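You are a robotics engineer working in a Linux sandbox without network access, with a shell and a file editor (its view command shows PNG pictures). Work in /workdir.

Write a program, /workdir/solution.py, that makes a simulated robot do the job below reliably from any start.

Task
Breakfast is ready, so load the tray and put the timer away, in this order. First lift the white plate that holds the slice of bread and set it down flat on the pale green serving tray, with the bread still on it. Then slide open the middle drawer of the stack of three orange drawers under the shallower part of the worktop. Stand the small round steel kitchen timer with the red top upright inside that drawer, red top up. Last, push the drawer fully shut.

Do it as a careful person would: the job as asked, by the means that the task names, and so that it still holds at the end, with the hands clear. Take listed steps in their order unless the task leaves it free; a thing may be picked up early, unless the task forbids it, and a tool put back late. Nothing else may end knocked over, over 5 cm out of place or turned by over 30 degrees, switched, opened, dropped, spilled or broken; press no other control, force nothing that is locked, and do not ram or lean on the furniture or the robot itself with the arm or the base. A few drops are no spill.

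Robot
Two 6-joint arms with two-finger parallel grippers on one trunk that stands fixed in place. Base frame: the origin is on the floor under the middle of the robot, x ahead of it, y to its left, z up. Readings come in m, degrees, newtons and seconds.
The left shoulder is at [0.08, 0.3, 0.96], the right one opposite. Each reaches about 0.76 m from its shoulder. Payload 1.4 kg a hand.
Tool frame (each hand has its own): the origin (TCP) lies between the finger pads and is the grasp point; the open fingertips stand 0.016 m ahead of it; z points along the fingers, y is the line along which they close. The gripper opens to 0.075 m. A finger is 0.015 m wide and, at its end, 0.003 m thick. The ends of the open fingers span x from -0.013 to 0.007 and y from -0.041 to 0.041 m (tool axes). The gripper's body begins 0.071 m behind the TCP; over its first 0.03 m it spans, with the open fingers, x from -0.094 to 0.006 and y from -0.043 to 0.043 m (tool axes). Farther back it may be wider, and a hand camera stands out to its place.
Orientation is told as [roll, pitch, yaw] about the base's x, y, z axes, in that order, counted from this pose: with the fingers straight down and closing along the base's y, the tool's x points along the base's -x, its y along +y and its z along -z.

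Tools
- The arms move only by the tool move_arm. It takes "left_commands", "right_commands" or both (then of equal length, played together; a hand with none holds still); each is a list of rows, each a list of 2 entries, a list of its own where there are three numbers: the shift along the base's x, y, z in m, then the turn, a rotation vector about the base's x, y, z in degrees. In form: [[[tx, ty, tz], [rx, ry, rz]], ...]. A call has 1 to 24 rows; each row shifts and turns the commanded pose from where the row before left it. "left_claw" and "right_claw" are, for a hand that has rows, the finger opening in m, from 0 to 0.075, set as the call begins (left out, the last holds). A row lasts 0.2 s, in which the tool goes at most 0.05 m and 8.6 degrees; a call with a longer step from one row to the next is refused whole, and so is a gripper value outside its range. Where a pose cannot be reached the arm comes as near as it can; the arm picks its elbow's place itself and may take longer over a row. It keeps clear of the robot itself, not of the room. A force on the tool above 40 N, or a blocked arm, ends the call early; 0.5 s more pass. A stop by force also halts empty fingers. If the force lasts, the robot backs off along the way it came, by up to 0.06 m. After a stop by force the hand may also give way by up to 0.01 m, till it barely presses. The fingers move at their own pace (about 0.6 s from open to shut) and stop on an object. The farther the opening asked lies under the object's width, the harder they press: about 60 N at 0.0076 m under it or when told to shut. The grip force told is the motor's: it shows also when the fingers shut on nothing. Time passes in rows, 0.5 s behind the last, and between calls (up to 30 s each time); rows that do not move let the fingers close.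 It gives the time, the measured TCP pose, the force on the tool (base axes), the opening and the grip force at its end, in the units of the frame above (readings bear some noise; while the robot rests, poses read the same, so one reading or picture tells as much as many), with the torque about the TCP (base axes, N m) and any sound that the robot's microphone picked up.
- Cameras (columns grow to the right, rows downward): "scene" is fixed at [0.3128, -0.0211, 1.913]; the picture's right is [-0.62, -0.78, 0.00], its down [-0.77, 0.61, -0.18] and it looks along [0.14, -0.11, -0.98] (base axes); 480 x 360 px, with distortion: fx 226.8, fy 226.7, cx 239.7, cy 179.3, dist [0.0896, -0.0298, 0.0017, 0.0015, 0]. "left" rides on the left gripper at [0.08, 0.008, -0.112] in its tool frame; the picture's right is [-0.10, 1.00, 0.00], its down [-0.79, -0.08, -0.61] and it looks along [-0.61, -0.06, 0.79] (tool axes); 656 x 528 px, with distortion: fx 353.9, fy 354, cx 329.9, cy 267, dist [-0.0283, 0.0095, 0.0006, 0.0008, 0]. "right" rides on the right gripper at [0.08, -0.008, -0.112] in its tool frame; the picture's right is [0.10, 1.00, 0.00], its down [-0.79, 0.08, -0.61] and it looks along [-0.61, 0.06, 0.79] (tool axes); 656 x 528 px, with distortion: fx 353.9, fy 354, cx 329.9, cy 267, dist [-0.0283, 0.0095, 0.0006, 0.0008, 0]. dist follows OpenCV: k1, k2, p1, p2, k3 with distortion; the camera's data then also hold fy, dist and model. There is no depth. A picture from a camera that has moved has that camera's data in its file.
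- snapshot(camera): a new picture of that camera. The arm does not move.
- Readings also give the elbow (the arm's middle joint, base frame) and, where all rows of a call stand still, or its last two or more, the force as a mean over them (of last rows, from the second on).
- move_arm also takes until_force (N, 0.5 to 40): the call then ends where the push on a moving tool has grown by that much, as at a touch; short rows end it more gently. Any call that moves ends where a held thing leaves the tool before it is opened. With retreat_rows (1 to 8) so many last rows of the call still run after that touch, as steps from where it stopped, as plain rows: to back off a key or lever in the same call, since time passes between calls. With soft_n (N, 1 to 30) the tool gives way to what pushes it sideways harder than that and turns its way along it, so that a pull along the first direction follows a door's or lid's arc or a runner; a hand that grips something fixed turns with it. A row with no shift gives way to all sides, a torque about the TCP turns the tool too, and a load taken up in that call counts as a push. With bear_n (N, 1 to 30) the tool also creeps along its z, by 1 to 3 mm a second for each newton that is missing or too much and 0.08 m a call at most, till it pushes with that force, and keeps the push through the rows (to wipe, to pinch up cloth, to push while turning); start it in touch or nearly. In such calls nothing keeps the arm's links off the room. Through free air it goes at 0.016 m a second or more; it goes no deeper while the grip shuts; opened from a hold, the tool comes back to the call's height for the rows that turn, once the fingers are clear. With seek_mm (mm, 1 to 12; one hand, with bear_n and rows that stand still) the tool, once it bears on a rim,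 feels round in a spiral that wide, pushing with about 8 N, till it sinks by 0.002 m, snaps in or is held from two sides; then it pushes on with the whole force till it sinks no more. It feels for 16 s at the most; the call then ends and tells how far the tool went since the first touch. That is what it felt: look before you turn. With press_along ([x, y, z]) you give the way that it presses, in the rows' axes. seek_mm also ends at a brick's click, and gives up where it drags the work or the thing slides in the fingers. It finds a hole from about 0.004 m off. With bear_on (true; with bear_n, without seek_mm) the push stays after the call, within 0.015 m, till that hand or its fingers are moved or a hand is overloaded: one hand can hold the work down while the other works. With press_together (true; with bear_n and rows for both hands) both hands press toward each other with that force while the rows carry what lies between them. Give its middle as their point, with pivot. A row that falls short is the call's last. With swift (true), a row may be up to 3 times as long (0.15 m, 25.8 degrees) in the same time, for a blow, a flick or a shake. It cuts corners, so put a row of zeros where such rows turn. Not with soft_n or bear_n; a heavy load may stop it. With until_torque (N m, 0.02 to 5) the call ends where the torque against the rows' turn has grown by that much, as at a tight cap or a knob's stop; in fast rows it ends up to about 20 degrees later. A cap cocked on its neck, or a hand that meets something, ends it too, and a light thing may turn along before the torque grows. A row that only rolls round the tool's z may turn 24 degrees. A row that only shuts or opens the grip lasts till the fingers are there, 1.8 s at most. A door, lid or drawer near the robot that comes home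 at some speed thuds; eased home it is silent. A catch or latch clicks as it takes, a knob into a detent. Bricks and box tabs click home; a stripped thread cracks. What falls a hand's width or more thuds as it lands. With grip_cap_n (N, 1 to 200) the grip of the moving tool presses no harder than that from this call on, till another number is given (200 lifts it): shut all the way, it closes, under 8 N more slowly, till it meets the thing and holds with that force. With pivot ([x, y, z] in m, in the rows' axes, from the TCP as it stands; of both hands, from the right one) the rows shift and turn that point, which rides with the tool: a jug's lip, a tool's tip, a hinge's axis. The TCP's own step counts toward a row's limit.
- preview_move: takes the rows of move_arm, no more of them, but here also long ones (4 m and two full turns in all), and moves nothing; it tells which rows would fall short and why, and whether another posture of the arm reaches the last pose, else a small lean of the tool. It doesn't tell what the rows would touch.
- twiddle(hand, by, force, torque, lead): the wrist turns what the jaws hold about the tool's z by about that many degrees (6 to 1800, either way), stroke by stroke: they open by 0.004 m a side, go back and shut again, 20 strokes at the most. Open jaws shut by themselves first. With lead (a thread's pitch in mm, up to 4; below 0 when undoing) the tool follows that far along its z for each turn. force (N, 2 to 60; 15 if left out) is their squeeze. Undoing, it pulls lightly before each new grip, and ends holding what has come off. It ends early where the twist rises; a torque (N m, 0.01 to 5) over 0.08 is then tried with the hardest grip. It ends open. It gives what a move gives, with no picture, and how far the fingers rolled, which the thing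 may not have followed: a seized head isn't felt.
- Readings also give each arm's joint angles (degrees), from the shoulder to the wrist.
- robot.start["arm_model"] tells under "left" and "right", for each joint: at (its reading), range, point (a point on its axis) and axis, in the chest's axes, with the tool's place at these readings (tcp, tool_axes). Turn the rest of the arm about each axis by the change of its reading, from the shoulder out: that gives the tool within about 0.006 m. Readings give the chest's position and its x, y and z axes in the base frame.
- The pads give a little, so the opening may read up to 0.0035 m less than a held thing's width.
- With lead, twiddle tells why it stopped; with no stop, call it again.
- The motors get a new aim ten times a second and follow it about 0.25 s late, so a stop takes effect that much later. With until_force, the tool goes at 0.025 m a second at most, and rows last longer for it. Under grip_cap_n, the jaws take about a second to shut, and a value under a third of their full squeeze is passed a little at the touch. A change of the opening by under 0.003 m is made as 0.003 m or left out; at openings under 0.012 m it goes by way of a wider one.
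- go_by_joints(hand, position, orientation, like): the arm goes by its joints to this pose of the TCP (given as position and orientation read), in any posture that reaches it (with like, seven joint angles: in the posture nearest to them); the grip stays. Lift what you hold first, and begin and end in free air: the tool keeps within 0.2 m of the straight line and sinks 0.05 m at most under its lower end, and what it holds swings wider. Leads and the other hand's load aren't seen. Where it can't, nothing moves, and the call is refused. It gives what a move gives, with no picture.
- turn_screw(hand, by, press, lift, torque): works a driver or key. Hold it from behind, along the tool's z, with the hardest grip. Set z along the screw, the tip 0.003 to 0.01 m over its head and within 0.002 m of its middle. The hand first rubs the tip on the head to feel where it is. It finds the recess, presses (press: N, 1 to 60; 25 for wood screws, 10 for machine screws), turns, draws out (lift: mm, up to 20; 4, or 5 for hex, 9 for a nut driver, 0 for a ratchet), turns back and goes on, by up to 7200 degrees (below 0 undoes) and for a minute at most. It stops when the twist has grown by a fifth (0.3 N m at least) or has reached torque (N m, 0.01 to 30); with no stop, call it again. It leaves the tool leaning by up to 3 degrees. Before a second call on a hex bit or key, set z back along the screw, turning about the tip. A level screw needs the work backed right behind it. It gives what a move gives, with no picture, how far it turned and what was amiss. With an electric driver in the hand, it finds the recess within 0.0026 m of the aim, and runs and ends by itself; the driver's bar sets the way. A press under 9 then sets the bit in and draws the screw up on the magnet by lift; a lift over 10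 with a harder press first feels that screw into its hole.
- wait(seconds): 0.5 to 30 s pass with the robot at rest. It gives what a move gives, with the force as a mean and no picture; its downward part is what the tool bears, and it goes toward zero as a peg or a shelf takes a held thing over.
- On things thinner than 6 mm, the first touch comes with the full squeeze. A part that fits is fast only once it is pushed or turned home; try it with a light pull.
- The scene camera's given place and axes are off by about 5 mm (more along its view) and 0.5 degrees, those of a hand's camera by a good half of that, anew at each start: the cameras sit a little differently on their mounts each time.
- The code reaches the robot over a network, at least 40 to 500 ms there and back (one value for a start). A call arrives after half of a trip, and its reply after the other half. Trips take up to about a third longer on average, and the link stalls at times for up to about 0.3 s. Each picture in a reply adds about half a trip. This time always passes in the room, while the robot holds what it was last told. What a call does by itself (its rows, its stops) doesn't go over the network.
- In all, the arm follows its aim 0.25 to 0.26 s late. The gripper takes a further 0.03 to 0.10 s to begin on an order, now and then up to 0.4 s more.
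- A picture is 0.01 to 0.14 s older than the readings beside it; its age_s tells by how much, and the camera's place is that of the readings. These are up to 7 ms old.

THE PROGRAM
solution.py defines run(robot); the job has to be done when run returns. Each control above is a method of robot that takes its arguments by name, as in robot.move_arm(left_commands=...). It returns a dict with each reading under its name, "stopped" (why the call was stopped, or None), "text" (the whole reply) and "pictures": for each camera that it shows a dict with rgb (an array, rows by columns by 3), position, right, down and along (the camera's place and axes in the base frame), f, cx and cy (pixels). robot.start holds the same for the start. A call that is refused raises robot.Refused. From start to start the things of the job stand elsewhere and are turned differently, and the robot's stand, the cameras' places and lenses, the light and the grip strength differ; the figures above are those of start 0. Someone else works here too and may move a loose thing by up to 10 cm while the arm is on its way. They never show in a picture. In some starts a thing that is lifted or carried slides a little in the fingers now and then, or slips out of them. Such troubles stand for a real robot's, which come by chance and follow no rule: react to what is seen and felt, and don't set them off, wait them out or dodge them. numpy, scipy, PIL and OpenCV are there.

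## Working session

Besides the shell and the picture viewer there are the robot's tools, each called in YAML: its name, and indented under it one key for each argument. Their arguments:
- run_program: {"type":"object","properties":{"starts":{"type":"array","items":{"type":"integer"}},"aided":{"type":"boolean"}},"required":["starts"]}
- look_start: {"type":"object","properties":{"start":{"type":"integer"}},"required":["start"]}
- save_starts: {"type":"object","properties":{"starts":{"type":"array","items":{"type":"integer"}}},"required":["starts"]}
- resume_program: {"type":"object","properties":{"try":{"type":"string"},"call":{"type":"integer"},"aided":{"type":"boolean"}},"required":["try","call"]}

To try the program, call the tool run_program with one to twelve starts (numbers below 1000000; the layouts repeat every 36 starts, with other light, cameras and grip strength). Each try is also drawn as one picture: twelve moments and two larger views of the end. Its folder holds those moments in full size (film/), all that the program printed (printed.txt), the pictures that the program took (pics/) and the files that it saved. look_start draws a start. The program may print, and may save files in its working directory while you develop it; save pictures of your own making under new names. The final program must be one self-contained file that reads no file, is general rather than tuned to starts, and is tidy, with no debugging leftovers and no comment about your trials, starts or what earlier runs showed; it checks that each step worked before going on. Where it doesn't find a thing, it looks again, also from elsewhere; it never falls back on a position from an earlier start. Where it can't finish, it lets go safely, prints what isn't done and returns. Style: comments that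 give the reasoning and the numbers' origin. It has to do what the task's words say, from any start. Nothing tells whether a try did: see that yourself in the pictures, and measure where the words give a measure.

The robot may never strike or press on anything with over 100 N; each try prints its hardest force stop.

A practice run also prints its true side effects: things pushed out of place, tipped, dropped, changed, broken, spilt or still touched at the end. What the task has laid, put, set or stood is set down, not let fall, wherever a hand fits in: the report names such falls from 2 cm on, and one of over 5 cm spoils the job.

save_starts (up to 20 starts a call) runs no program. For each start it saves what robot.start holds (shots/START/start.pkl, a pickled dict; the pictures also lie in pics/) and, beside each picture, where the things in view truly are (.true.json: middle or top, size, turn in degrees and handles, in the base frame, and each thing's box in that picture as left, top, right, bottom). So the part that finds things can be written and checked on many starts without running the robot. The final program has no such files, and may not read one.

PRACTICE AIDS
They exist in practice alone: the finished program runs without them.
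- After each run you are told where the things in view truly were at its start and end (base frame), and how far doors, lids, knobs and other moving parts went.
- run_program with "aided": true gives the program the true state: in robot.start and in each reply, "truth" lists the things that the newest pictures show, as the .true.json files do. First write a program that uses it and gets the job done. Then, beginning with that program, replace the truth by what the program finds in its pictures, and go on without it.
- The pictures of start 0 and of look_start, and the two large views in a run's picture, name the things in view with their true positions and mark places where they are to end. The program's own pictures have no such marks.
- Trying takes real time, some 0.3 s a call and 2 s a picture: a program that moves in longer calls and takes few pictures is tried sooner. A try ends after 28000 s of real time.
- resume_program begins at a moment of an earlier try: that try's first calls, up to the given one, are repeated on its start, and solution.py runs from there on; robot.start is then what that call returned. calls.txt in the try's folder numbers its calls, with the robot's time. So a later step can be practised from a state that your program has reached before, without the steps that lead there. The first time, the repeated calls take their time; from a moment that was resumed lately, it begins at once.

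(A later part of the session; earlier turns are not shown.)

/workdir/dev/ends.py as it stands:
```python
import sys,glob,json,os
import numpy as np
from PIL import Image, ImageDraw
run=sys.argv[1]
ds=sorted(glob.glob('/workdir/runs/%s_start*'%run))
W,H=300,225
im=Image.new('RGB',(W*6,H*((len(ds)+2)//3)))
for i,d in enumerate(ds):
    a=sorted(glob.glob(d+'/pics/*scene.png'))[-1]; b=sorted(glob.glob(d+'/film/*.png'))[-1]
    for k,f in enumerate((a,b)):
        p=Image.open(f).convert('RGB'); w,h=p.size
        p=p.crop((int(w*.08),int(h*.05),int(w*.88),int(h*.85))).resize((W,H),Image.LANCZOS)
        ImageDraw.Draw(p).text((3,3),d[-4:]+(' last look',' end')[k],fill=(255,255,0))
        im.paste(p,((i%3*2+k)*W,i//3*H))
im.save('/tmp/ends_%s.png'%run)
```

View /tmp/ends_058s.png

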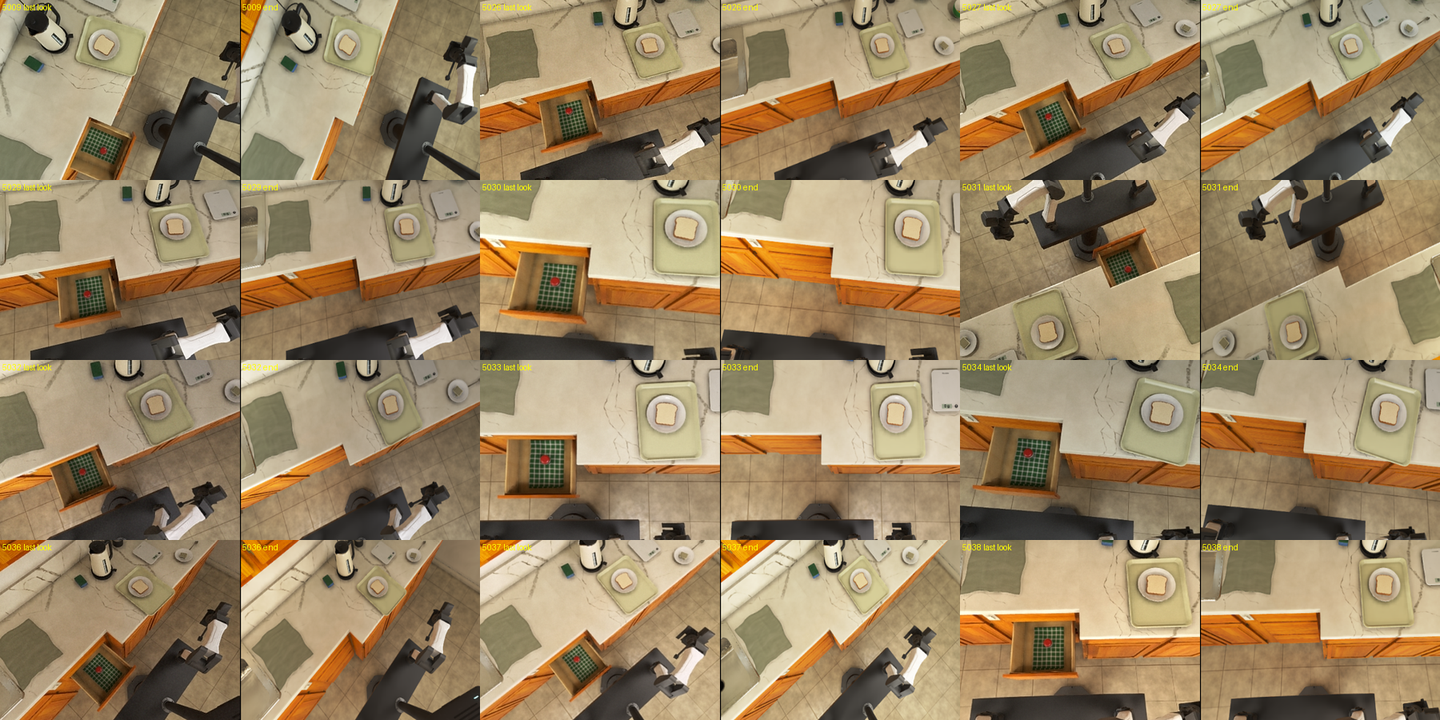

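View /tmp/m.png

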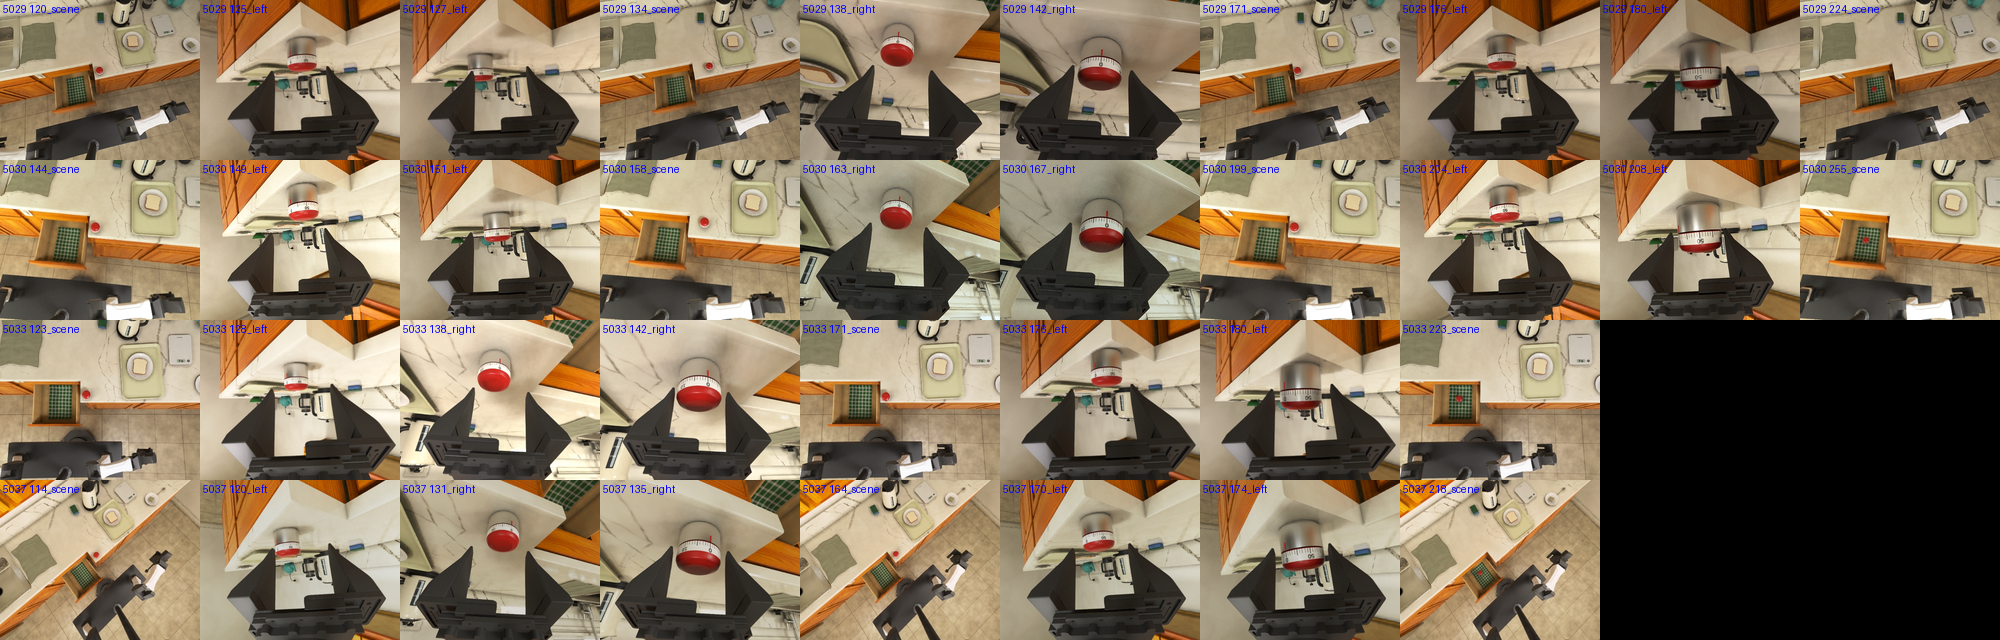

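run_program:
  starts: [5040,5041,5042,5043,5046,5047,5053,5055,5060,5064,5071,5075]

```text
start 5040: the program ran to its end; ended at 335 s after 211 calls; force stops 0; side effects: none; picture: runs/059_start5040/film.png
truly, at the start (base frame, m): side plate middle [0.7, -0.21, 0.924], turned -90.0 degrees; serving tray top [0.69, -0.5, 0.917], turned 6.0 degrees; linen drawer middle [0.863, 0.192, 0.535], slid to 0.0 (shut 0.0, open 0.4); kitchen timer middle [0.545, -0.11, 0.931], turned -90.0 degrees; dial middle [0.545, -0.11, 0.962], turned to 0.0 degrees (shut 0.0, open 355.0); slice of bread middle [0.699, -0.21, 0.927]; utensil drawer middle [0.707, -0.333, 0.767], slid to 0.0 (shut 0.0, open 0.4); serving tray middle [0.69, -0.5, 0.923], turned 5.0 degrees; disposal switch middle [0.68, 0.483, 0.77], turned to -7.0 degrees (shut -7.0, open 7.0)
truly, at the end (base frame, m): side plate middle [0.73, -0.49, 0.927], turned -98.0 degrees; serving tray top [0.69, -0.5, 0.917], turned 6.0 degrees; linen drawer middle [0.863, 0.192, 0.535], slid to 0.0 (shut 0.0, open 0.4); kitchen timer middle [0.951, 0.194, 0.47], turned -76.0 degrees
truly, parts that move: linen drawer slides from 0 (shut) to 400 (open) mm: 0 at the start, 0 to 369.5 on the way, 0 at the end; dial turns from 0 (shut) to 355 (open) degrees: 0 at the start, 0 to 0.7 on the way, 0.7 at the end; utensil drawer slides from 0 (shut) to 400 (open) mm: 0 at the start, 0 to 0 on the way, 0 at the end; disposal switch turns from -7 (shut) to 7 (open) degrees: -7 at the start, -7 to -7 on the way, -7 at the end; kettle switch turns from 0 (shut) to 14 (open) degrees: 0 at the start, 0 to 0 on the way, 0 at the end; tea drawer slides from 0 (shut) to 400 (open) mm: 0 at the start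, 0 to 0 on the way, 0 at the end; cutlery drawer slides from 0 (shut) to 400 (open) mm: 0 at the start, 0 to 0 on the way, -0 at the end; pan drawer slides from 0 (shut) to 400 (open) mm: 0 at the start, 0 to 0 on the way, 0 at the end

start 5041: the program ran to its end; ended at 372 s after 225 calls; force stops 0; side effects: none; picture: runs/059_start5041/film.png
truly, at the start (base frame, m): side plate middle [0.65, 0.14, 0.924], turned -90.0 degrees; serving tray top [0.689, -0.156, 0.917], turned -178.0 degrees; linen drawer middle [0.813, 0.542, 0.535], slid to 0.0 (shut 0.0, open 0.4); dial middle [0.495, 0.24, 0.962], turned to 0.0 degrees (shut 0.0, open 355.0); serving tray middle [0.689, -0.156, 0.923], turned -179.0 degrees; tea drawer middle [0.657, -0.49, 0.767], slid to 0.0 (shut 0.0, open 0.4); slice of bread middle [0.649, 0.14, 0.927]; saucer middle [0.57, -0.65, 0.924], turned -90.0 degrees; utensil drawer middle [0.657, 0.017, 0.767], slid to 0.0 (shut 0.0, open 0.4)
truly, at the end (base frame, m): side plate middle [0.726, -0.153, 0.927], turned -107.0 degrees; serving tray top [0.689, -0.156, 0.917], turned -178.0 degrees; linen drawer middle [0.813, 0.542, 0.535], slid to -0.0 (shut 0.0, open 0.4); kitchen timer middle [0.847, 0.526, 0.47], turned -41.0 degrees
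truly, parts that move: linen drawer slides from 0 (shut) to 400 (open) mm: 0 at the start, 0 to 374.3 on the way, -0 at the end; dial turns from 0 (shut) to 355 (open) degrees: 0 at the start, 0 to 0 on the way, 0 at the end; tea drawer slides from 0 (shut) to 400 (open) mm: 0 at the start, 0 to 0 on the way, 0 at the end; utensil drawer slides from 0 (shut) to 400 (open) mm: 0 at the start, 0 to 0 on the way, 0 at the end; kettle switch turns from 0 (shut) to 14 (open) degrees: 0 at the start, 0 to 0 on the way, 0 at the end; kettle lid turns from 0 (shut) to 82 (open) degrees: -0 at the start, -0 to -0 on the way, -0 at the end; cutlery drawer slides from 0 (shut) to 400 (open) mm: 0 at the start, 0 to 0 on the way, -0 at the end; disposal switch turns from -7 (shut) to 7 (open) degrees: -7 at the start, -7 to -7 on the way, -7 at the end

start 5042: the program ran to its end; ended at 289 s after 185 calls; force stops 0; side effects: none; picture: runs/059_start5042/film.png
truly, at the start (base frame, m): side plate middle [0.75, -0.06, 0.924], turned -90.0 degrees; serving tray top [0.775, -0.344, 0.917], turned -1.0 degrees; linen drawer middle [0.913, 0.342, 0.535], slid to 0.0 (shut 0.0, open 0.4); kitchen timer middle [0.595, 0.04, 0.931], turned -90.0 degrees; dial middle [0.595, 0.04, 0.962], turned to 0.0 degrees (shut 0.0, open 355.0); serving tray middle [0.775, -0.344, 0.923], turned -2.0 degrees; utensil drawer middle [0.757, -0.183, 0.767], slid to 0.0 (shut 0.0, open 0.4); slice of bread middle [0.749, -0.06, 0.927]
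truly, at the end (base frame, m): side plate middle [0.816, -0.332, 0.927], turned -101.0 degrees; serving tray top [0.775, -0.344, 0.917], turned -1.0 degrees; linen drawer middle [0.913, 0.342, 0.535], slid to 0.0 (shut 0.0, open 0.4); kitchen timer middle [0.983, 0.348, 0.47], turned -32.0 degrees
truly, parts that move: linen drawer slides from 0 (shut) to 400 (open) mm: 0 at the start, 0 to 380.7 on the way, 0 at the end; dial turns from 0 (shut) to 355 (open) degrees: 0 at the start, 0 to 0 on the way, 0 at the end; utensil drawer slides from 0 (shut) to 400 (open) mm: 0 at the start, 0 to 0 on the way, 0 at the end; kettle switch turns from 0 (shut) to 14 (open) degrees: 0 at the start, 0 to 0 on the way, 0 at the end; tea drawer slides from 0 (shut) to 400 (open) mm: 0 at the start, 0 to 0 on the way, 0 at the end; cutlery drawer slides from 0 (shut) to 400 (open) mm: 0 at the start, 0 to 0 on the way, -0 at the end; disposal switch turns from -7 (shut) to 7 (open) degrees: -7 at the start, -7 to -7 on the way, -7 at the end; pan drawer slides from 0 (shut) to 400 (open) mm: 0 at the start, 0 to 0 on the way, 0 at the end

start 5043: the program ran to its end; ended at 355 s after 213 calls; force stops 0; side effects: none; picture: runs/059_start5043/film.png
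truly, at the start (base frame, m): side plate middle [0.417, -0.502, 0.924], turned -135.0 degrees; serving tray top [0.24, -0.735, 0.917], turned -43.0 degrees; linen drawer middle [0.816, -0.333, 0.535], slid to 0.0 (shut 0.0, open 0.4); kitchen timer middle [0.378, -0.322, 0.931], turned -135.0 degrees; dial middle [0.378, -0.322, 0.962], turned to 0.0 degrees (shut 0.0, open 355.0); slice of bread middle [0.416, -0.502, 0.927]; cutlery drawer middle [0.819, -0.335, 0.767], slid to 0.0 (shut 0.0, open 0.4)
truly, at the end (base frame, m): side plate middle [0.27, -0.762, 0.927], turned -145.0 degrees; serving tray top [0.241, -0.736, 0.917], turned -43.0 degrees; linen drawer middle [0.816, -0.333, 0.535], slid to 0.0 (shut 0.0, open 0.4); serving tray middle [0.241, -0.736, 0.923], turned -44.0 degrees; slice of bread middle [0.271, -0.763, 0.93]; utensil drawer middle [0.335, -0.595, 0.767], slid to 0.0 (shut 0.0, open 0.4); kettle switch middle [0.4, -0.877, 0.952], turned to 0.0 degrees (shut 0.0, open 14.0)
truly, parts that move: linen drawer slides from 0 (shut) to 400 (open) mm: 0 at the start, 0 to 373 on the way, 0 at the end; dial turns from 0 (shut) to 355 (open) degrees: 0 at the start, 0 to 0 on the way, 0 at the end; cutlery drawer slides from 0 (shut) to 400 (open) mm: 0 at the start, 0 to 0 on the way, -0 at the end; kettle switch turns from 0 (shut) to 14 (open) degrees: 0 at the start, 0 to 0 on the way, 0 at the end; utensil drawer slides from 0 (shut) to 400 (open) mm: 0 at the start, 0 to 0 on the way, 0 at the end; kettle lid turns from 0 (shut) to 82 (open) degrees: -0 at the start, -0 to -0 on the way, -0 at the end; disposal switch turns from -7 (shut) to 7 (open) degrees: -7 at the start, -7 to -7 on the way, -7 at the end; pan drawer slides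 from 0 (shut) to 400 (open) mm: 0 at the start, 0 to 0 on the way, 0 at the end

start 5046: the program ran to its end; ended at 308 s after 190 calls; force stops 0; side effects: none; picture: runs/059_start5046/film.png
truly, at the start (base frame, m): side plate middle [0.7, -0.11, 0.924], turned -90.0 degrees; serving tray top [0.712, -0.417, 0.917], turned 172.0 degrees; linen drawer middle [0.863, 0.292, 0.535], slid to 0.0 (shut 0.0, open 0.4); serving tray middle [0.712, -0.417, 0.923], turned 171.0 degrees; dial middle [0.545, -0.01, 0.962], turned to 0.0 degrees (shut 0.0, open 355.0); utensil drawer middle [0.707, -0.233, 0.767], slid to 0.0 (shut 0.0, open 0.4); slice of bread middle [0.699, -0.11, 0.927]; disposal switch middle [0.68, 0.583, 0.77], turned to -7.0 degrees (shut -7.0, open 7.0)
truly, at the end (base frame, m): side plate middle [0.744, -0.415, 0.927], turned -107.0 degrees; serving tray top [0.712, -0.417, 0.917], turned 172.0 degrees; kitchen timer middle [0.909, 0.292, 0.47], turned -59.0 degrees
truly, parts that move: linen drawer slides from 0 (shut) to 400 (open) mm: 0 at the start, 0 to 366.8 on the way, 0 at the end; dial turns from 0 (shut) to 355 (open) degrees: 0 at the start, 0 to 0 on the way, 0 at the end; utensil drawer slides from 0 (shut) to 400 (open) mm: 0 at the start, 0 to 0 on the way, 0 at the end; disposal switch turns from -7 (shut) to 7 (open) degrees: -7 at the start, -7 to -7 on the way, -7 at the end; kettle switch turns from 0 (shut) to 14 (open) degrees: 0 at the start, 0 to 0 on the way, 0 at the end; kettle lid turns from 0 (shut) to 82 (open) degrees: -0 at the start, -0 to -0 on the way, -0 at the end; cutlery drawer slides from 0 (shut) to 400 (open) mm: 0 at the start, 0 to 0 on the way, -0 at the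 end; pan drawer slides from 0 (shut) to 400 (open) mm: 0 at the start, 0 to 0 on the way, 0 at the end

start 5047: the program ran to its end; ended at 346 s after 199 calls; force stops 0; side effects: none; picture: runs/059_start5047/film.png
truly, at the start (base frame, m): side plate middle [0.65, -0.16, 0.924], turned -90.0 degrees; serving tray top [0.661, -0.475, 0.917], turned -173.0 degrees; linen drawer middle [0.813, 0.242, 0.535], slid to 0.0 (shut 0.0, open 0.4); kitchen timer middle [0.495, -0.06, 0.931], turned -90.0 degrees; dial middle [0.495, -0.06, 0.962], turned to 0.0 degrees (shut 0.0, open 355.0); disposal switch middle [0.63, 0.533, 0.77], turned to -7.0 degrees (shut -7.0, open 7.0); utensil drawer middle [0.657, -0.283, 0.767], slid to 0.0 (shut 0.0, open 0.4); slice of bread middle [0.649, -0.16, 0.927]; serving tray middle [0.661, -0.475, 0.923], turned -174.0 degrees; cutlery drawer middle [0.816, 0.242, 0.767], slid to 0.0 (shut 0.0, open 0.4)
truly, at the end (base frame, m): side plate middle [0.698, -0.473, 0.927], turned -104.0 degrees; serving tray top [0.661, -0.475, 0.917], turned -173.0 degrees; linen drawer middle [0.813, 0.242, 0.535], slid to -0.0 (shut 0.0, open 0.4); kitchen timer middle [0.885, 0.239, 0.47], turned -45.0 degrees
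truly, parts that move: linen drawer slides from 0 (shut) to 400 (open) mm: 0 at the start, 0 to 356.9 on the way, -0 at the end; dial turns from 0 (shut) to 355 (open) degrees: 0 at the start, 0 to 0 on the way, 0 at the end; disposal switch turns from -7 (shut) to 7 (open) degrees: -7 at the start, -7 to -7 on the way, -7 at the end; utensil drawer slides from 0 (shut) to 400 (open) mm: 0 at the start, 0 to 0 on the way, 0 at the end; cutlery drawer slides from 0 (shut) to 400 (open) mm: 0 at the start, 0 to 0 on the way, -0 at the end; kettle switch turns from 0 (shut) to 14 (open) degrees: 0 at the start, 0 to 0 on the way, 0 at the end; tea drawer slides from 0 (shut) to 400 (open) mm: 0 at the start, 0 to 0 on the way, 0 at the end; kettle lid turns from 0 (shut) to 82 (open) degrees: -0 at the start, -0 to -0 on the way, -0 at the end

start 5053: the program ran to its end; ended at 435 s after 238 calls; force stops 0; side effects: none; picture: runs/059_start5053/film.png
truly, at the start (base frame, m): side plate middle [0.7, -0.21, 0.924], turned -90.0 degrees; serving tray top [0.711, -0.534, 0.917], turned 13.0 degrees; linen drawer middle [0.863, 0.192, 0.535], slid to 0.0 (shut 0.0, open 0.4); kitchen timer middle [0.545, -0.11, 0.931], turned -90.0 degrees; dial middle [0.545, -0.11, 0.962], turned to 0.0 degrees (shut 0.0, open 355.0); slice of bread middle [0.699, -0.21, 0.927]; utensil drawer middle [0.707, -0.333, 0.767], slid to 0.0 (shut 0.0, open 0.4); serving tray middle [0.711, -0.534, 0.923], turned 12.0 degrees
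truly, at the end (base frame, m): side plate middle [0.742, -0.526, 0.927], turned -97.0 degrees; serving tray top [0.711, -0.534, 0.917], turned 13.0 degrees; kitchen timer middle [0.949, 0.182, 0.47], turned -62.0 degrees
truly, parts that move: linen drawer slides from 0 (shut) to 400 (open) mm: 0 at the start, 0 to 369.9 on the way, 0 at the end; dial turns from 0 (shut) to 355 (open) degrees: 0 at the start, 0 to 0.1 on the way, 0.1 at the end; utensil drawer slides from 0 (shut) to 400 (open) mm: 0 at the start, 0 to 0 on the way, 0 at the end; kettle switch turns from 0 (shut) to 14 (open) degrees: 0 at the start, 0 to 0 on the way, 0 at the end; cutlery drawer slides from 0 (shut) to 400 (open) mm: 0 at the start, 0 to 0 on the way, -0 at the end

start 5055: the program ran to its end; ended at 308 s after 188 calls; force stops 0; side effects: none; picture: runs/059_start5055/film.png
truly, at the start (base frame, m): side plate middle [0.75, -0.06, 0.924], turned -90.0 degrees; serving tray top [0.719, -0.346, 0.917], turned 179.0 degrees; linen drawer middle [0.913, 0.342, 0.535], slid to 0.0 (shut 0.0, open 0.4); kitchen timer middle [0.595, 0.04, 0.931], turned -90.0 degrees; serving tray middle [0.719, -0.346, 0.923], turned 178.0 degrees; dial middle [0.595, 0.04, 0.962], turned to 0.0 degrees (shut 0.0, open 355.0); utensil drawer middle [0.757, -0.183, 0.767], slid to 0.0 (shut 0.0, open 0.4); slice of bread middle [0.749, -0.06, 0.927]
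truly, at the end (base frame, m): side plate middle [0.751, -0.348, 0.927], turned -108.0 degrees; serving tray top [0.719, -0.346, 0.917], turned 179.0 degrees; linen drawer middle [0.913, 0.342, 0.535], slid to 0.0 (shut 0.0, open 0.4); kitchen timer middle [0.92, 0.395, 0.47], turned 15.0 degrees
truly, parts that move: linen drawer slides from 0 (shut) to 400 (open) mm: 0 at the start, 0 to 379.5 on the way, 0 at the end; dial turns from 0 (shut) to 355 (open) degrees: 0 at the start, 0 to 0 on the way, 0 at the end; utensil drawer slides from 0 (shut) to 400 (open) mm: 0 at the start, 0 to 0 on the way, 0 at the end; kettle switch turns from 0 (shut) to 14 (open) degrees: 0 at the start, 0 to 0 on the way, 0 at the end; tea drawer slides from 0 (shut) to 400 (open) mm: 0 at the start, 0 to 0 on the way, 0 at the end; kitchen scale tare button slides from 0 (shut) to 2 (open) mm: -0 at the start, -0 to -0 on the way, -0 at the end; cutlery drawer slides from 0 (shut) to 400 (open) mm: 0 at the start, 0 to 0 on the way, -0 at the end; disposal switch turns from -7 (shut) to 7 (open) degrees: -7 at the start, -7 to -7 on the way, -7 at the end

start 5060: the program ran to its end; ended at 374 s after 197 calls; force stops 0; side effects: none; picture: runs/059_start5060/film.png
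truly, at the start (base frame, m): side plate middle [0.6, -0.26, 0.924], turned -90.0 degrees; serving tray top [0.634, -0.606, 0.917], turned 5.0 degrees; linen drawer middle [0.763, 0.142, 0.535], slid to 0.0 (shut 0.0, open 0.4); kitchen timer middle [0.445, -0.16, 0.931], turned -90.0 degrees; dial middle [0.445, -0.16, 0.962], turned to 0.0 degrees (shut 0.0, open 355.0); slice of bread middle [0.599, -0.26, 0.927]; utensil drawer middle [0.607, -0.383, 0.767], slid to 0.0 (shut 0.0, open 0.4); cutlery drawer middle [0.766, 0.142, 0.767], slid to 0.0 (shut 0.0, open 0.4)
truly, at the end (base frame, m): side plate middle [0.672, -0.603, 0.927], turned -106.0 degrees; serving tray top [0.634, -0.606, 0.917], turned 5.0 degrees; linen drawer middle [0.763, 0.142, 0.535], slid to 0.0 (shut 0.0, open 0.4); kitchen timer middle [0.796, 0.185, 0.47], turned 18.0 degrees
truly, parts that move: linen drawer slides from 0 (shut) to 400 (open) mm: 0 at the start, 0 to 303.5 on the way, 0 at the end; dial turns from 0 (shut) to 355 (open) degrees: 0 at the start, 0 to 0 on the way, 0 at the end; utensil drawer slides from 0 (shut) to 400 (open) mm: 0 at the start, 0 to 0 on the way, 0 at the end; cutlery drawer slides from 0 (shut) to 400 (open) mm: 0 at the start, 0 to 0 on the way, -0 at the end; kettle switch turns from 0 (shut) to 14 (open) degrees: 0 at the start, 0 to 0 on the way, 0 at the end; tea drawer slides from 0 (shut) to 400 (open) mm: 0 at the start, 0 to 0 on the way, 0 at the end; kitchen scale tare button slides from 0 (shut) to 2 (open) mm: -0 at the start, -0 to -0 on the way, -0 at the end; kettle lid turns from 0 (shut) to 82 (open) degrees: -0 at the start, -0 to -0 on the way, -0 at the end

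start 5064: the program ran to its end; ended at 323 s after 202 calls; force stops 0; side effects: none; picture: runs/059_start5064/film.png
truly, at the start (base frame, m): side plate middle [0.7, -0.01, 0.924], turned -90.0 degrees; serving tray top [0.717, -0.342, 0.917], turned -170.0 degrees; linen drawer middle [0.863, 0.392, 0.535], slid to 0.0 (shut 0.0, open 0.4); kitchen timer middle [0.545, 0.09, 0.931], turned -90.0 degrees; dial middle [0.545, 0.09, 0.962], turned to 0.0 degrees (shut 0.0, open 355.0); serving tray middle [0.717, -0.342, 0.923], turned -172.0 degrees; utensil drawer middle [0.707, -0.133, 0.767], slid to 0.0 (shut 0.0, open 0.4); slice of bread middle [0.699, -0.01, 0.927]
truly, at the end (base frame, m): side plate middle [0.75, -0.334, 0.927], turned -102.0 degrees; serving tray top [0.717, -0.342, 0.917], turned -170.0 degrees; linen drawer middle [0.863, 0.392, 0.535], slid to 0.0 (shut 0.0, open 0.4); kitchen timer middle [0.921, 0.387, 0.47], turned -45.0 degrees
truly, parts that move: linen drawer slides from 0 (shut) to 400 (open) mm: 0 at the start, 0 to 374.4 on the way, 0 at the end; dial turns from 0 (shut) to 355 (open) degrees: 0 at the start, 0 to 0 on the way, 0 at the end; utensil drawer slides from 0 (shut) to 400 (open) mm: 0 at the start, 0 to 0 on the way, 0 at the end; kettle switch turns from 0 (shut) to 14 (open) degrees: 0 at the start, 0 to 0 on the way, 0 at the end; tea drawer slides from 0 (shut) to 400 (open) mm: 0 at the start, 0 to 0 on the way, 0 at the end; kitchen scale tare button slides from 0 (shut) to 2 (open) mm: -0 at the start, -0 to -0 on the way, -0 at the end; cutlery drawer slides from 0 (shut) to 400 (open) mm: 0 at the start, 0 to 0 on the way, -0 at the end; disposal switch turns from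 -7 (shut) to 7 (open) degrees: -7 at the start, -7 to -7 on the way, -7 at the end

start 5071: the program ran to its end; ended at 340 s after 196 calls; force stops 0; side effects: none; picture: runs/059_start5071/film.png
truly, at the start (base frame, m): side plate middle [0.75, -0.16, 0.924], turned -90.0 degrees; serving tray top [0.747, -0.472, 0.917], turned -7.0 degrees; linen drawer middle [0.913, 0.242, 0.535], slid to 0.0 (shut 0.0, open 0.4); kitchen timer middle [0.595, -0.06, 0.931], turned -90.0 degrees; dial middle [0.595, -0.06, 0.962], turned to 0.0 degrees (shut 0.0, open 355.0); utensil drawer middle [0.757, -0.283, 0.767], slid to 0.0 (shut 0.0, open 0.4); slice of bread middle [0.749, -0.16, 0.927]; serving tray middle [0.747, -0.472, 0.923], turned -8.0 degrees; disposal switch middle [0.73, 0.533, 0.77], turned to -7.0 degrees (shut -7.0, open 7.0)
truly, at the end (base frame, m): side plate middle [0.785, -0.473, 0.927], turned -107.0 degrees; serving tray top [0.747, -0.472, 0.917], turned -7.0 degrees; linen drawer middle [0.913, 0.242, 0.535], slid to 0.0 (shut 0.0, open 0.4); kitchen timer middle [0.93, 0.336, 0.471], turned 0.0 degrees
truly, parts that move: linen drawer slides from 0 (shut) to 400 (open) mm: 0 at the start, 0 to 379.6 on the way, 0 at the end; dial turns from 0 (shut) to 355 (open) degrees: 0 at the start, 0 to 0.5 on the way, 0.5 at the end; utensil drawer slides from 0 (shut) to 400 (open) mm: 0 at the start, 0 to 0 on the way, 0 at the end; disposal switch turns from -7 (shut) to 7 (open) degrees: -7 at the start, -7 to -7 on the way, -7 at the end; kettle switch turns from 0 (shut) to 14 (open) degrees: 0 at the start, 0 to 0 on the way, 0 at the end; tea drawer slides from 0 (shut) to 400 (open) mm: 0 at the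 start, 0 to 0 on the way, 0 at the end; cutlery drawer slides from 0 (shut) to 400 (open) mm: 0 at the start, 0 to 0 on the way, -0 at the end; pan drawer slides from 0 (shut) to 400 (open) mm: 0 at the start, 0 to 0 on the way, 0 at the end

start 5075: the program ran to its end; ended at 340 s after 191 calls; force stops 0; side effects: none; picture: runs/059_start5075/film.png
truly, at the start (base frame, m): side plate middle [0.65, -0.06, 0.924], turned -90.0 degrees; serving tray top [0.687, -0.409, 0.917], turned 1.0 degrees; linen drawer middle [0.813, 0.342, 0.535], slid to 0.0 (shut 0.0, open 0.4); kitchen timer middle [0.495, 0.04, 0.931], turned -90.0 degrees; dial middle [0.495, 0.04, 0.962], turned to 0.0 degrees (shut 0.0, open 355.0); utensil drawer middle [0.657, -0.183, 0.767], slid to 0.0 (shut 0.0, open 0.4); serving tray middle [0.687, -0.409, 0.923], turned 0.0 degrees; disposal switch middle [0.63, 0.633, 0.77], turned to -7.0 degrees (shut -7.0, open 7.0); slice of bread middle [0.649, -0.06, 0.927]; cutlery drawer middle [0.816, 0.342, 0.767], slid to 0.0 (shut 0.0, open 0.4)
truly, at the end (base frame, m): side plate middle [0.718, -0.408, 0.927], turned -107.0 degrees; serving tray top [0.687, -0.409, 0.917], turned 1.0 degrees; linen drawer middle [0.813, 0.342, 0.535], slid to 0.0 (shut 0.0, open 0.4); kitchen timer middle [0.876, 0.333, 0.47], turned -60.0 degrees
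truly, parts that move: linen drawer slides from 0 (shut) to 400 (open) mm: 0 at the start, 0 to 350.3 on the way, 0 at the end; dial turns from 0 (shut) to 355 (open) degrees: 0 at the start, 0 to 0.7 on the way, 0.7 at the end; utensil drawer slides from 0 (shut) to 400 (open) mm: 0 at the start, 0 to 0 on the way, 0 at the end; disposal switch turns from -7 (shut) to 7 (open) degrees: -7 at the start, -7 to -7 on the way, -7 at the end; cutlery drawer slides from 0 (shut) to 400 (open) mm: 0 at the start, 0 to 0 on the way, -0 at the end; tea drawer slides from 0 (shut) to 400 (open) mm: 0 at the start, 0 to 0 on the way, 0 at the end; kettle switch turns from 0 (shut) to 14 (open) degrees: 0 at the start, 0 to 0 on the way, 0 at the end; kettle lid turns from 0 (shut) to 82 (open) degrees: -0 at the start, -0 to -0 on the way, -0 at the end
```

```bash
cd /workdir; cat runs/059_*/printed.txt; python3 dev/ends.py 059; python3 -c "
from PIL import Image
import glob
im=Image.open('/tmp/ends_059.png').resize((1440,720),Image.LANCZOS)
out=Image.new('RGB',(1440,1080)); out.paste(im,(0,0))
for k,s in enumerate(('5071','5043','5055')):
    out.paste(Image.open(sorted(glob.glob('runs/059_start%s/pics/*scene.png'%s))[-1]),(480*k,720))
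out.save('/tmp/ends_059s.png')"; for s in 5071 5053 5041; do echo -n "$s: "; ls runs/059_start$s/pics | grep png | tail -n +18 | sed 's/.png//' | tr '\n' ' '; echo; done; cmp solution.py runs/059_start5071/solution.py && echo same; grep -n "#D\|truth\|open(\|print(" solution.py
```

```text
5071: 120_scene 125_left 127_left 130_left 173_scene 
5053: 164_scene 170_left 172_left 174_left 220_scene 
5041: 143_scene 148_left 150_left 156_scene 163_left 165_left 167_left 204_scene 
same
1285:        print('Not done: %s (%s).' % (', '.join(name for name, _ in steps), trouble))
1289:            print('The hands could not be cleared (%s).' % trouble)
```

View /tmp/ends_059s.png

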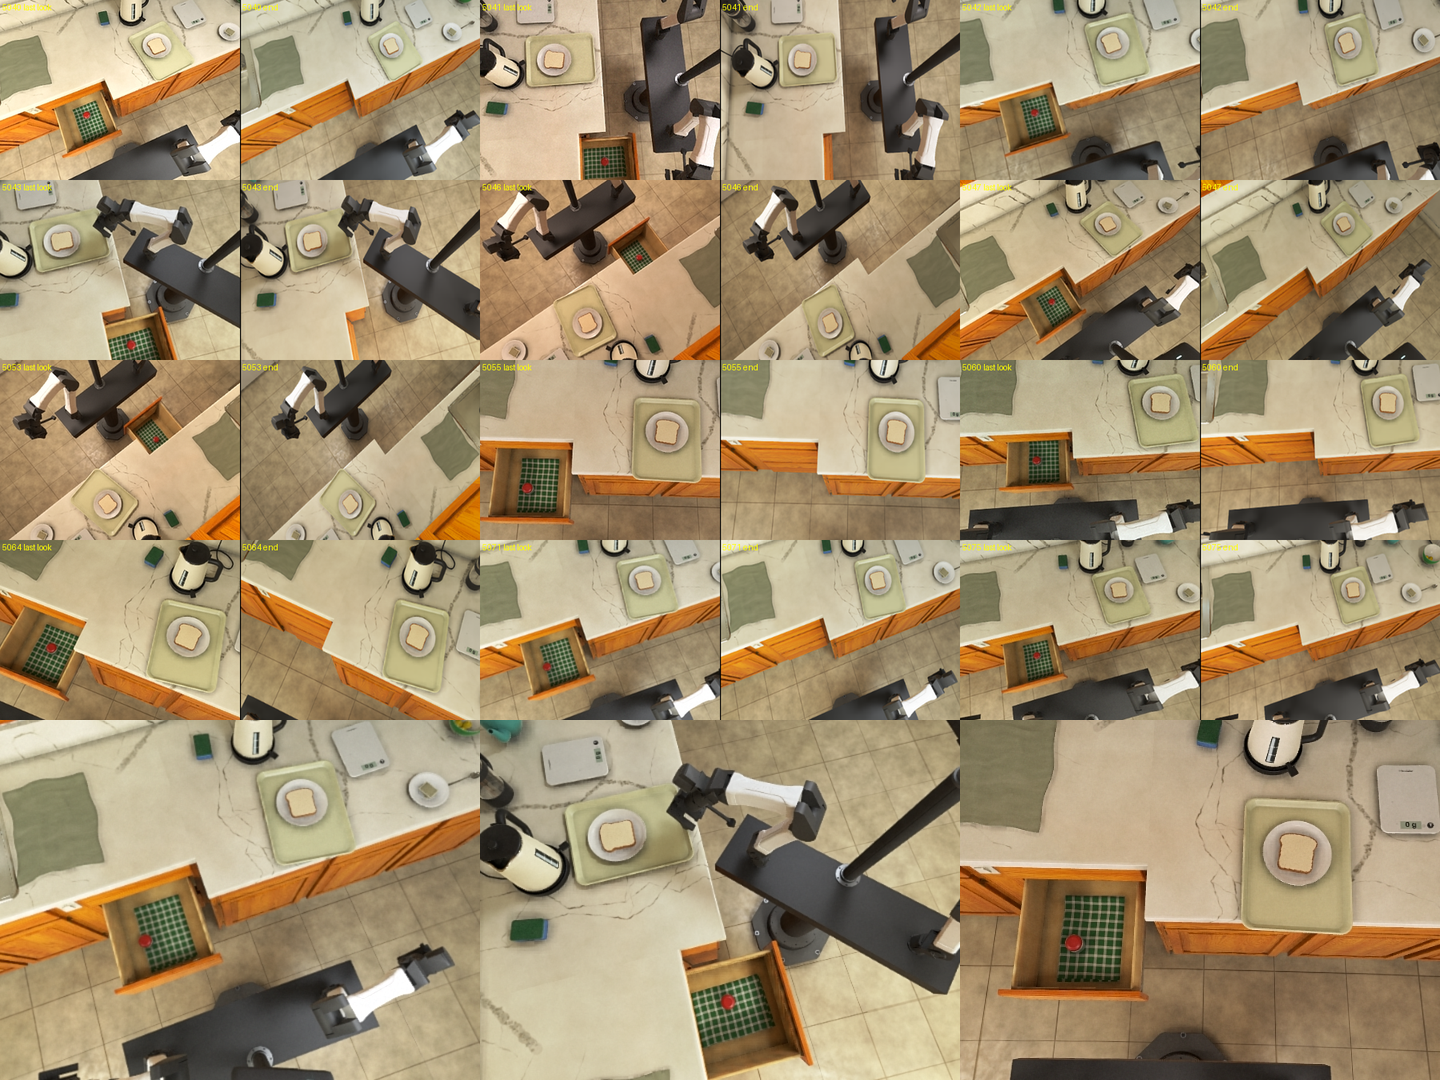

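```bash
cd /workdir; cp solution.py dev/final_059.py; grep snapshot runs/059_start5071/calls.txt | tail -2; cat > solution.py <<'E'
def run(robot):
    r = robot.snapshot(camera='scene')
    for t in r['truth']['things'] if isinstance(r['truth'], dict) else r['truth']:
        if any(k in t['name'] for k in ('timer', 'dial', 'towel', 'linen')):
            print(t)
E
```

```text
108 192.7 s snapshot
147 250.0 s snapshot
```

resume_program:
  try: "059_start5071"
  call: 147
  aided: true

```text
start 5071: the program ran to its end; ended at 251 s after 1 calls; force stops 0; side effects: none; picture: runs/060_start5071/film.png
truly, at the start (base frame, m): side plate middle [0.75, -0.16, 0.924], turned -90.0 degrees; serving tray top [0.747, -0.472, 0.917], turned -7.0 degrees; linen drawer middle [0.913, 0.242, 0.535], slid to 0.0 (shut 0.0, open 0.4); kitchen timer middle [0.595, -0.06, 0.931], turned -90.0 degrees; dial middle [0.595, -0.06, 0.962], turned to 0.0 degrees (shut 0.0, open 355.0); utensil drawer middle [0.757, -0.283, 0.767], slid to 0.0 (shut 0.0, open 0.4); slice of bread middle [0.749, -0.16, 0.927]; serving tray middle [0.747, -0.472, 0.923], turned -8.0 degrees; disposal switch middle [0.73, 0.533, 0.77], turned to -7.0 degrees (shut -7.0, open 7.0)
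truly, at the end (base frame, m): side plate middle [0.785, -0.473, 0.927], turned -107.0 degrees; serving tray top [0.747, -0.472, 0.917], turned -7.0 degrees; linen drawer middle [0.538, 0.242, 0.535], slid to 0.3743 (shut 0.0, open 0.4); inside of the linen drawer top [0.586, 0.242, 0.449], turned -90.0 degrees
truly, parts that move: linen drawer slides from 0 (shut) to 400 (open) mm: 0 at the start, 0 to 379.6 on the way, 374.3 at the end; dial turns from 0 (shut) to 355 (open) degrees: 0 at the start, 0 to 0.5 on the way, 0.5 at the end; utensil drawer slides from 0 (shut) to 400 (open) mm: 0 at the start, 0 to 0 on the way, 0 at the end; disposal switch turns from -7 (shut) to 7 (open) degrees: -7 at the start, -7 to -7 on the way, -7 at the end; kettle switch turns from 0 (shut) to 14 (open) degrees: 0 at the start, 0 to 0 on the way, 0 at the end; tea drawer slides from 0 (shut) to 400 (open) mm: 0 at the start, 0 to 0 on the way, 0 at the end; cutlery drawer slides from 0 (shut) to 400 (open) mm: 0 at the start, 0 to 0 on the way, -0 at the end; pan drawer slides from 0 (shut) to 400 (open) mm: 0 at the start, 0 to 0 on the way, 0 at the end
{'name': 'linen drawer', 'centre': [0.538, 0.242, 0.535], 'handles': [[0.354, 0.242, 0.692]], 'moves': 'slides', 'axis': [-1.0, 0.0, 0.0], 'now': 0.3743, 'shut_open': [0.0, 0.4]}
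{'name': 'kitchen timer', 'centre': [0.556, 0.336, 0.471], 'size': [0.062, 0.062, 0.034], 'yaw': 0.0, 'tilt': 3, 'foot_top_z': [0.452, 0.49]}
{'name': 'inside of the linen drawer', 'top': [0.586, 0.242, 0.449], 'size': [0.368, 0.41], 'yaw': -90.0}
```

```bash
cd /workdir; cp dev/final_059.py solution.py; cmp solution.py runs/059_start5075/solution.py && cmp solution.py runs/057_start109/solution.py && python3 -m py_compile solution.py && echo "identical to the tested version"; head -12 solution.py; tail -18 solution.py
```

```text
identical to the tested version
"""Set the plate on the tray, open the middle drawer, stand the timer in it and shut it again.

The scene camera gives the places to about 1 cm. The hand cameras refine the plate and the timer
relative to the fingers, and the drawer is found by touch. The plate is pinched by its rim. The
drawer has no handle, so a fingertip levers it out by the slit above its front. Each step is checked
by sight or touch, and is repeated where the thing was moved or has slipped.
"""
import collections
import functools
import itertools

import cv2

def run(robot):
    job = Job(robot)
    steps = [('plate on the tray', job.load_tray), ('drawer open', job.open_drawer),
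             ('timer in the drawer', job.stow_timer), ('drawer shut', job.shut_drawer)]
    try:
        job.survey()
        while steps:
            steps[0][1]()
            del steps[0]
    except (Unfinished, robot.Refused) as trouble:
        print('Not done: %s (%s).' % (', '.join(name for name, _ in steps), trouble))
        try:
            job.give_up()
        except (Unfinished, robot.Refused) as trouble:
            print('The hands could not be cleared (%s).' % trouble)
```

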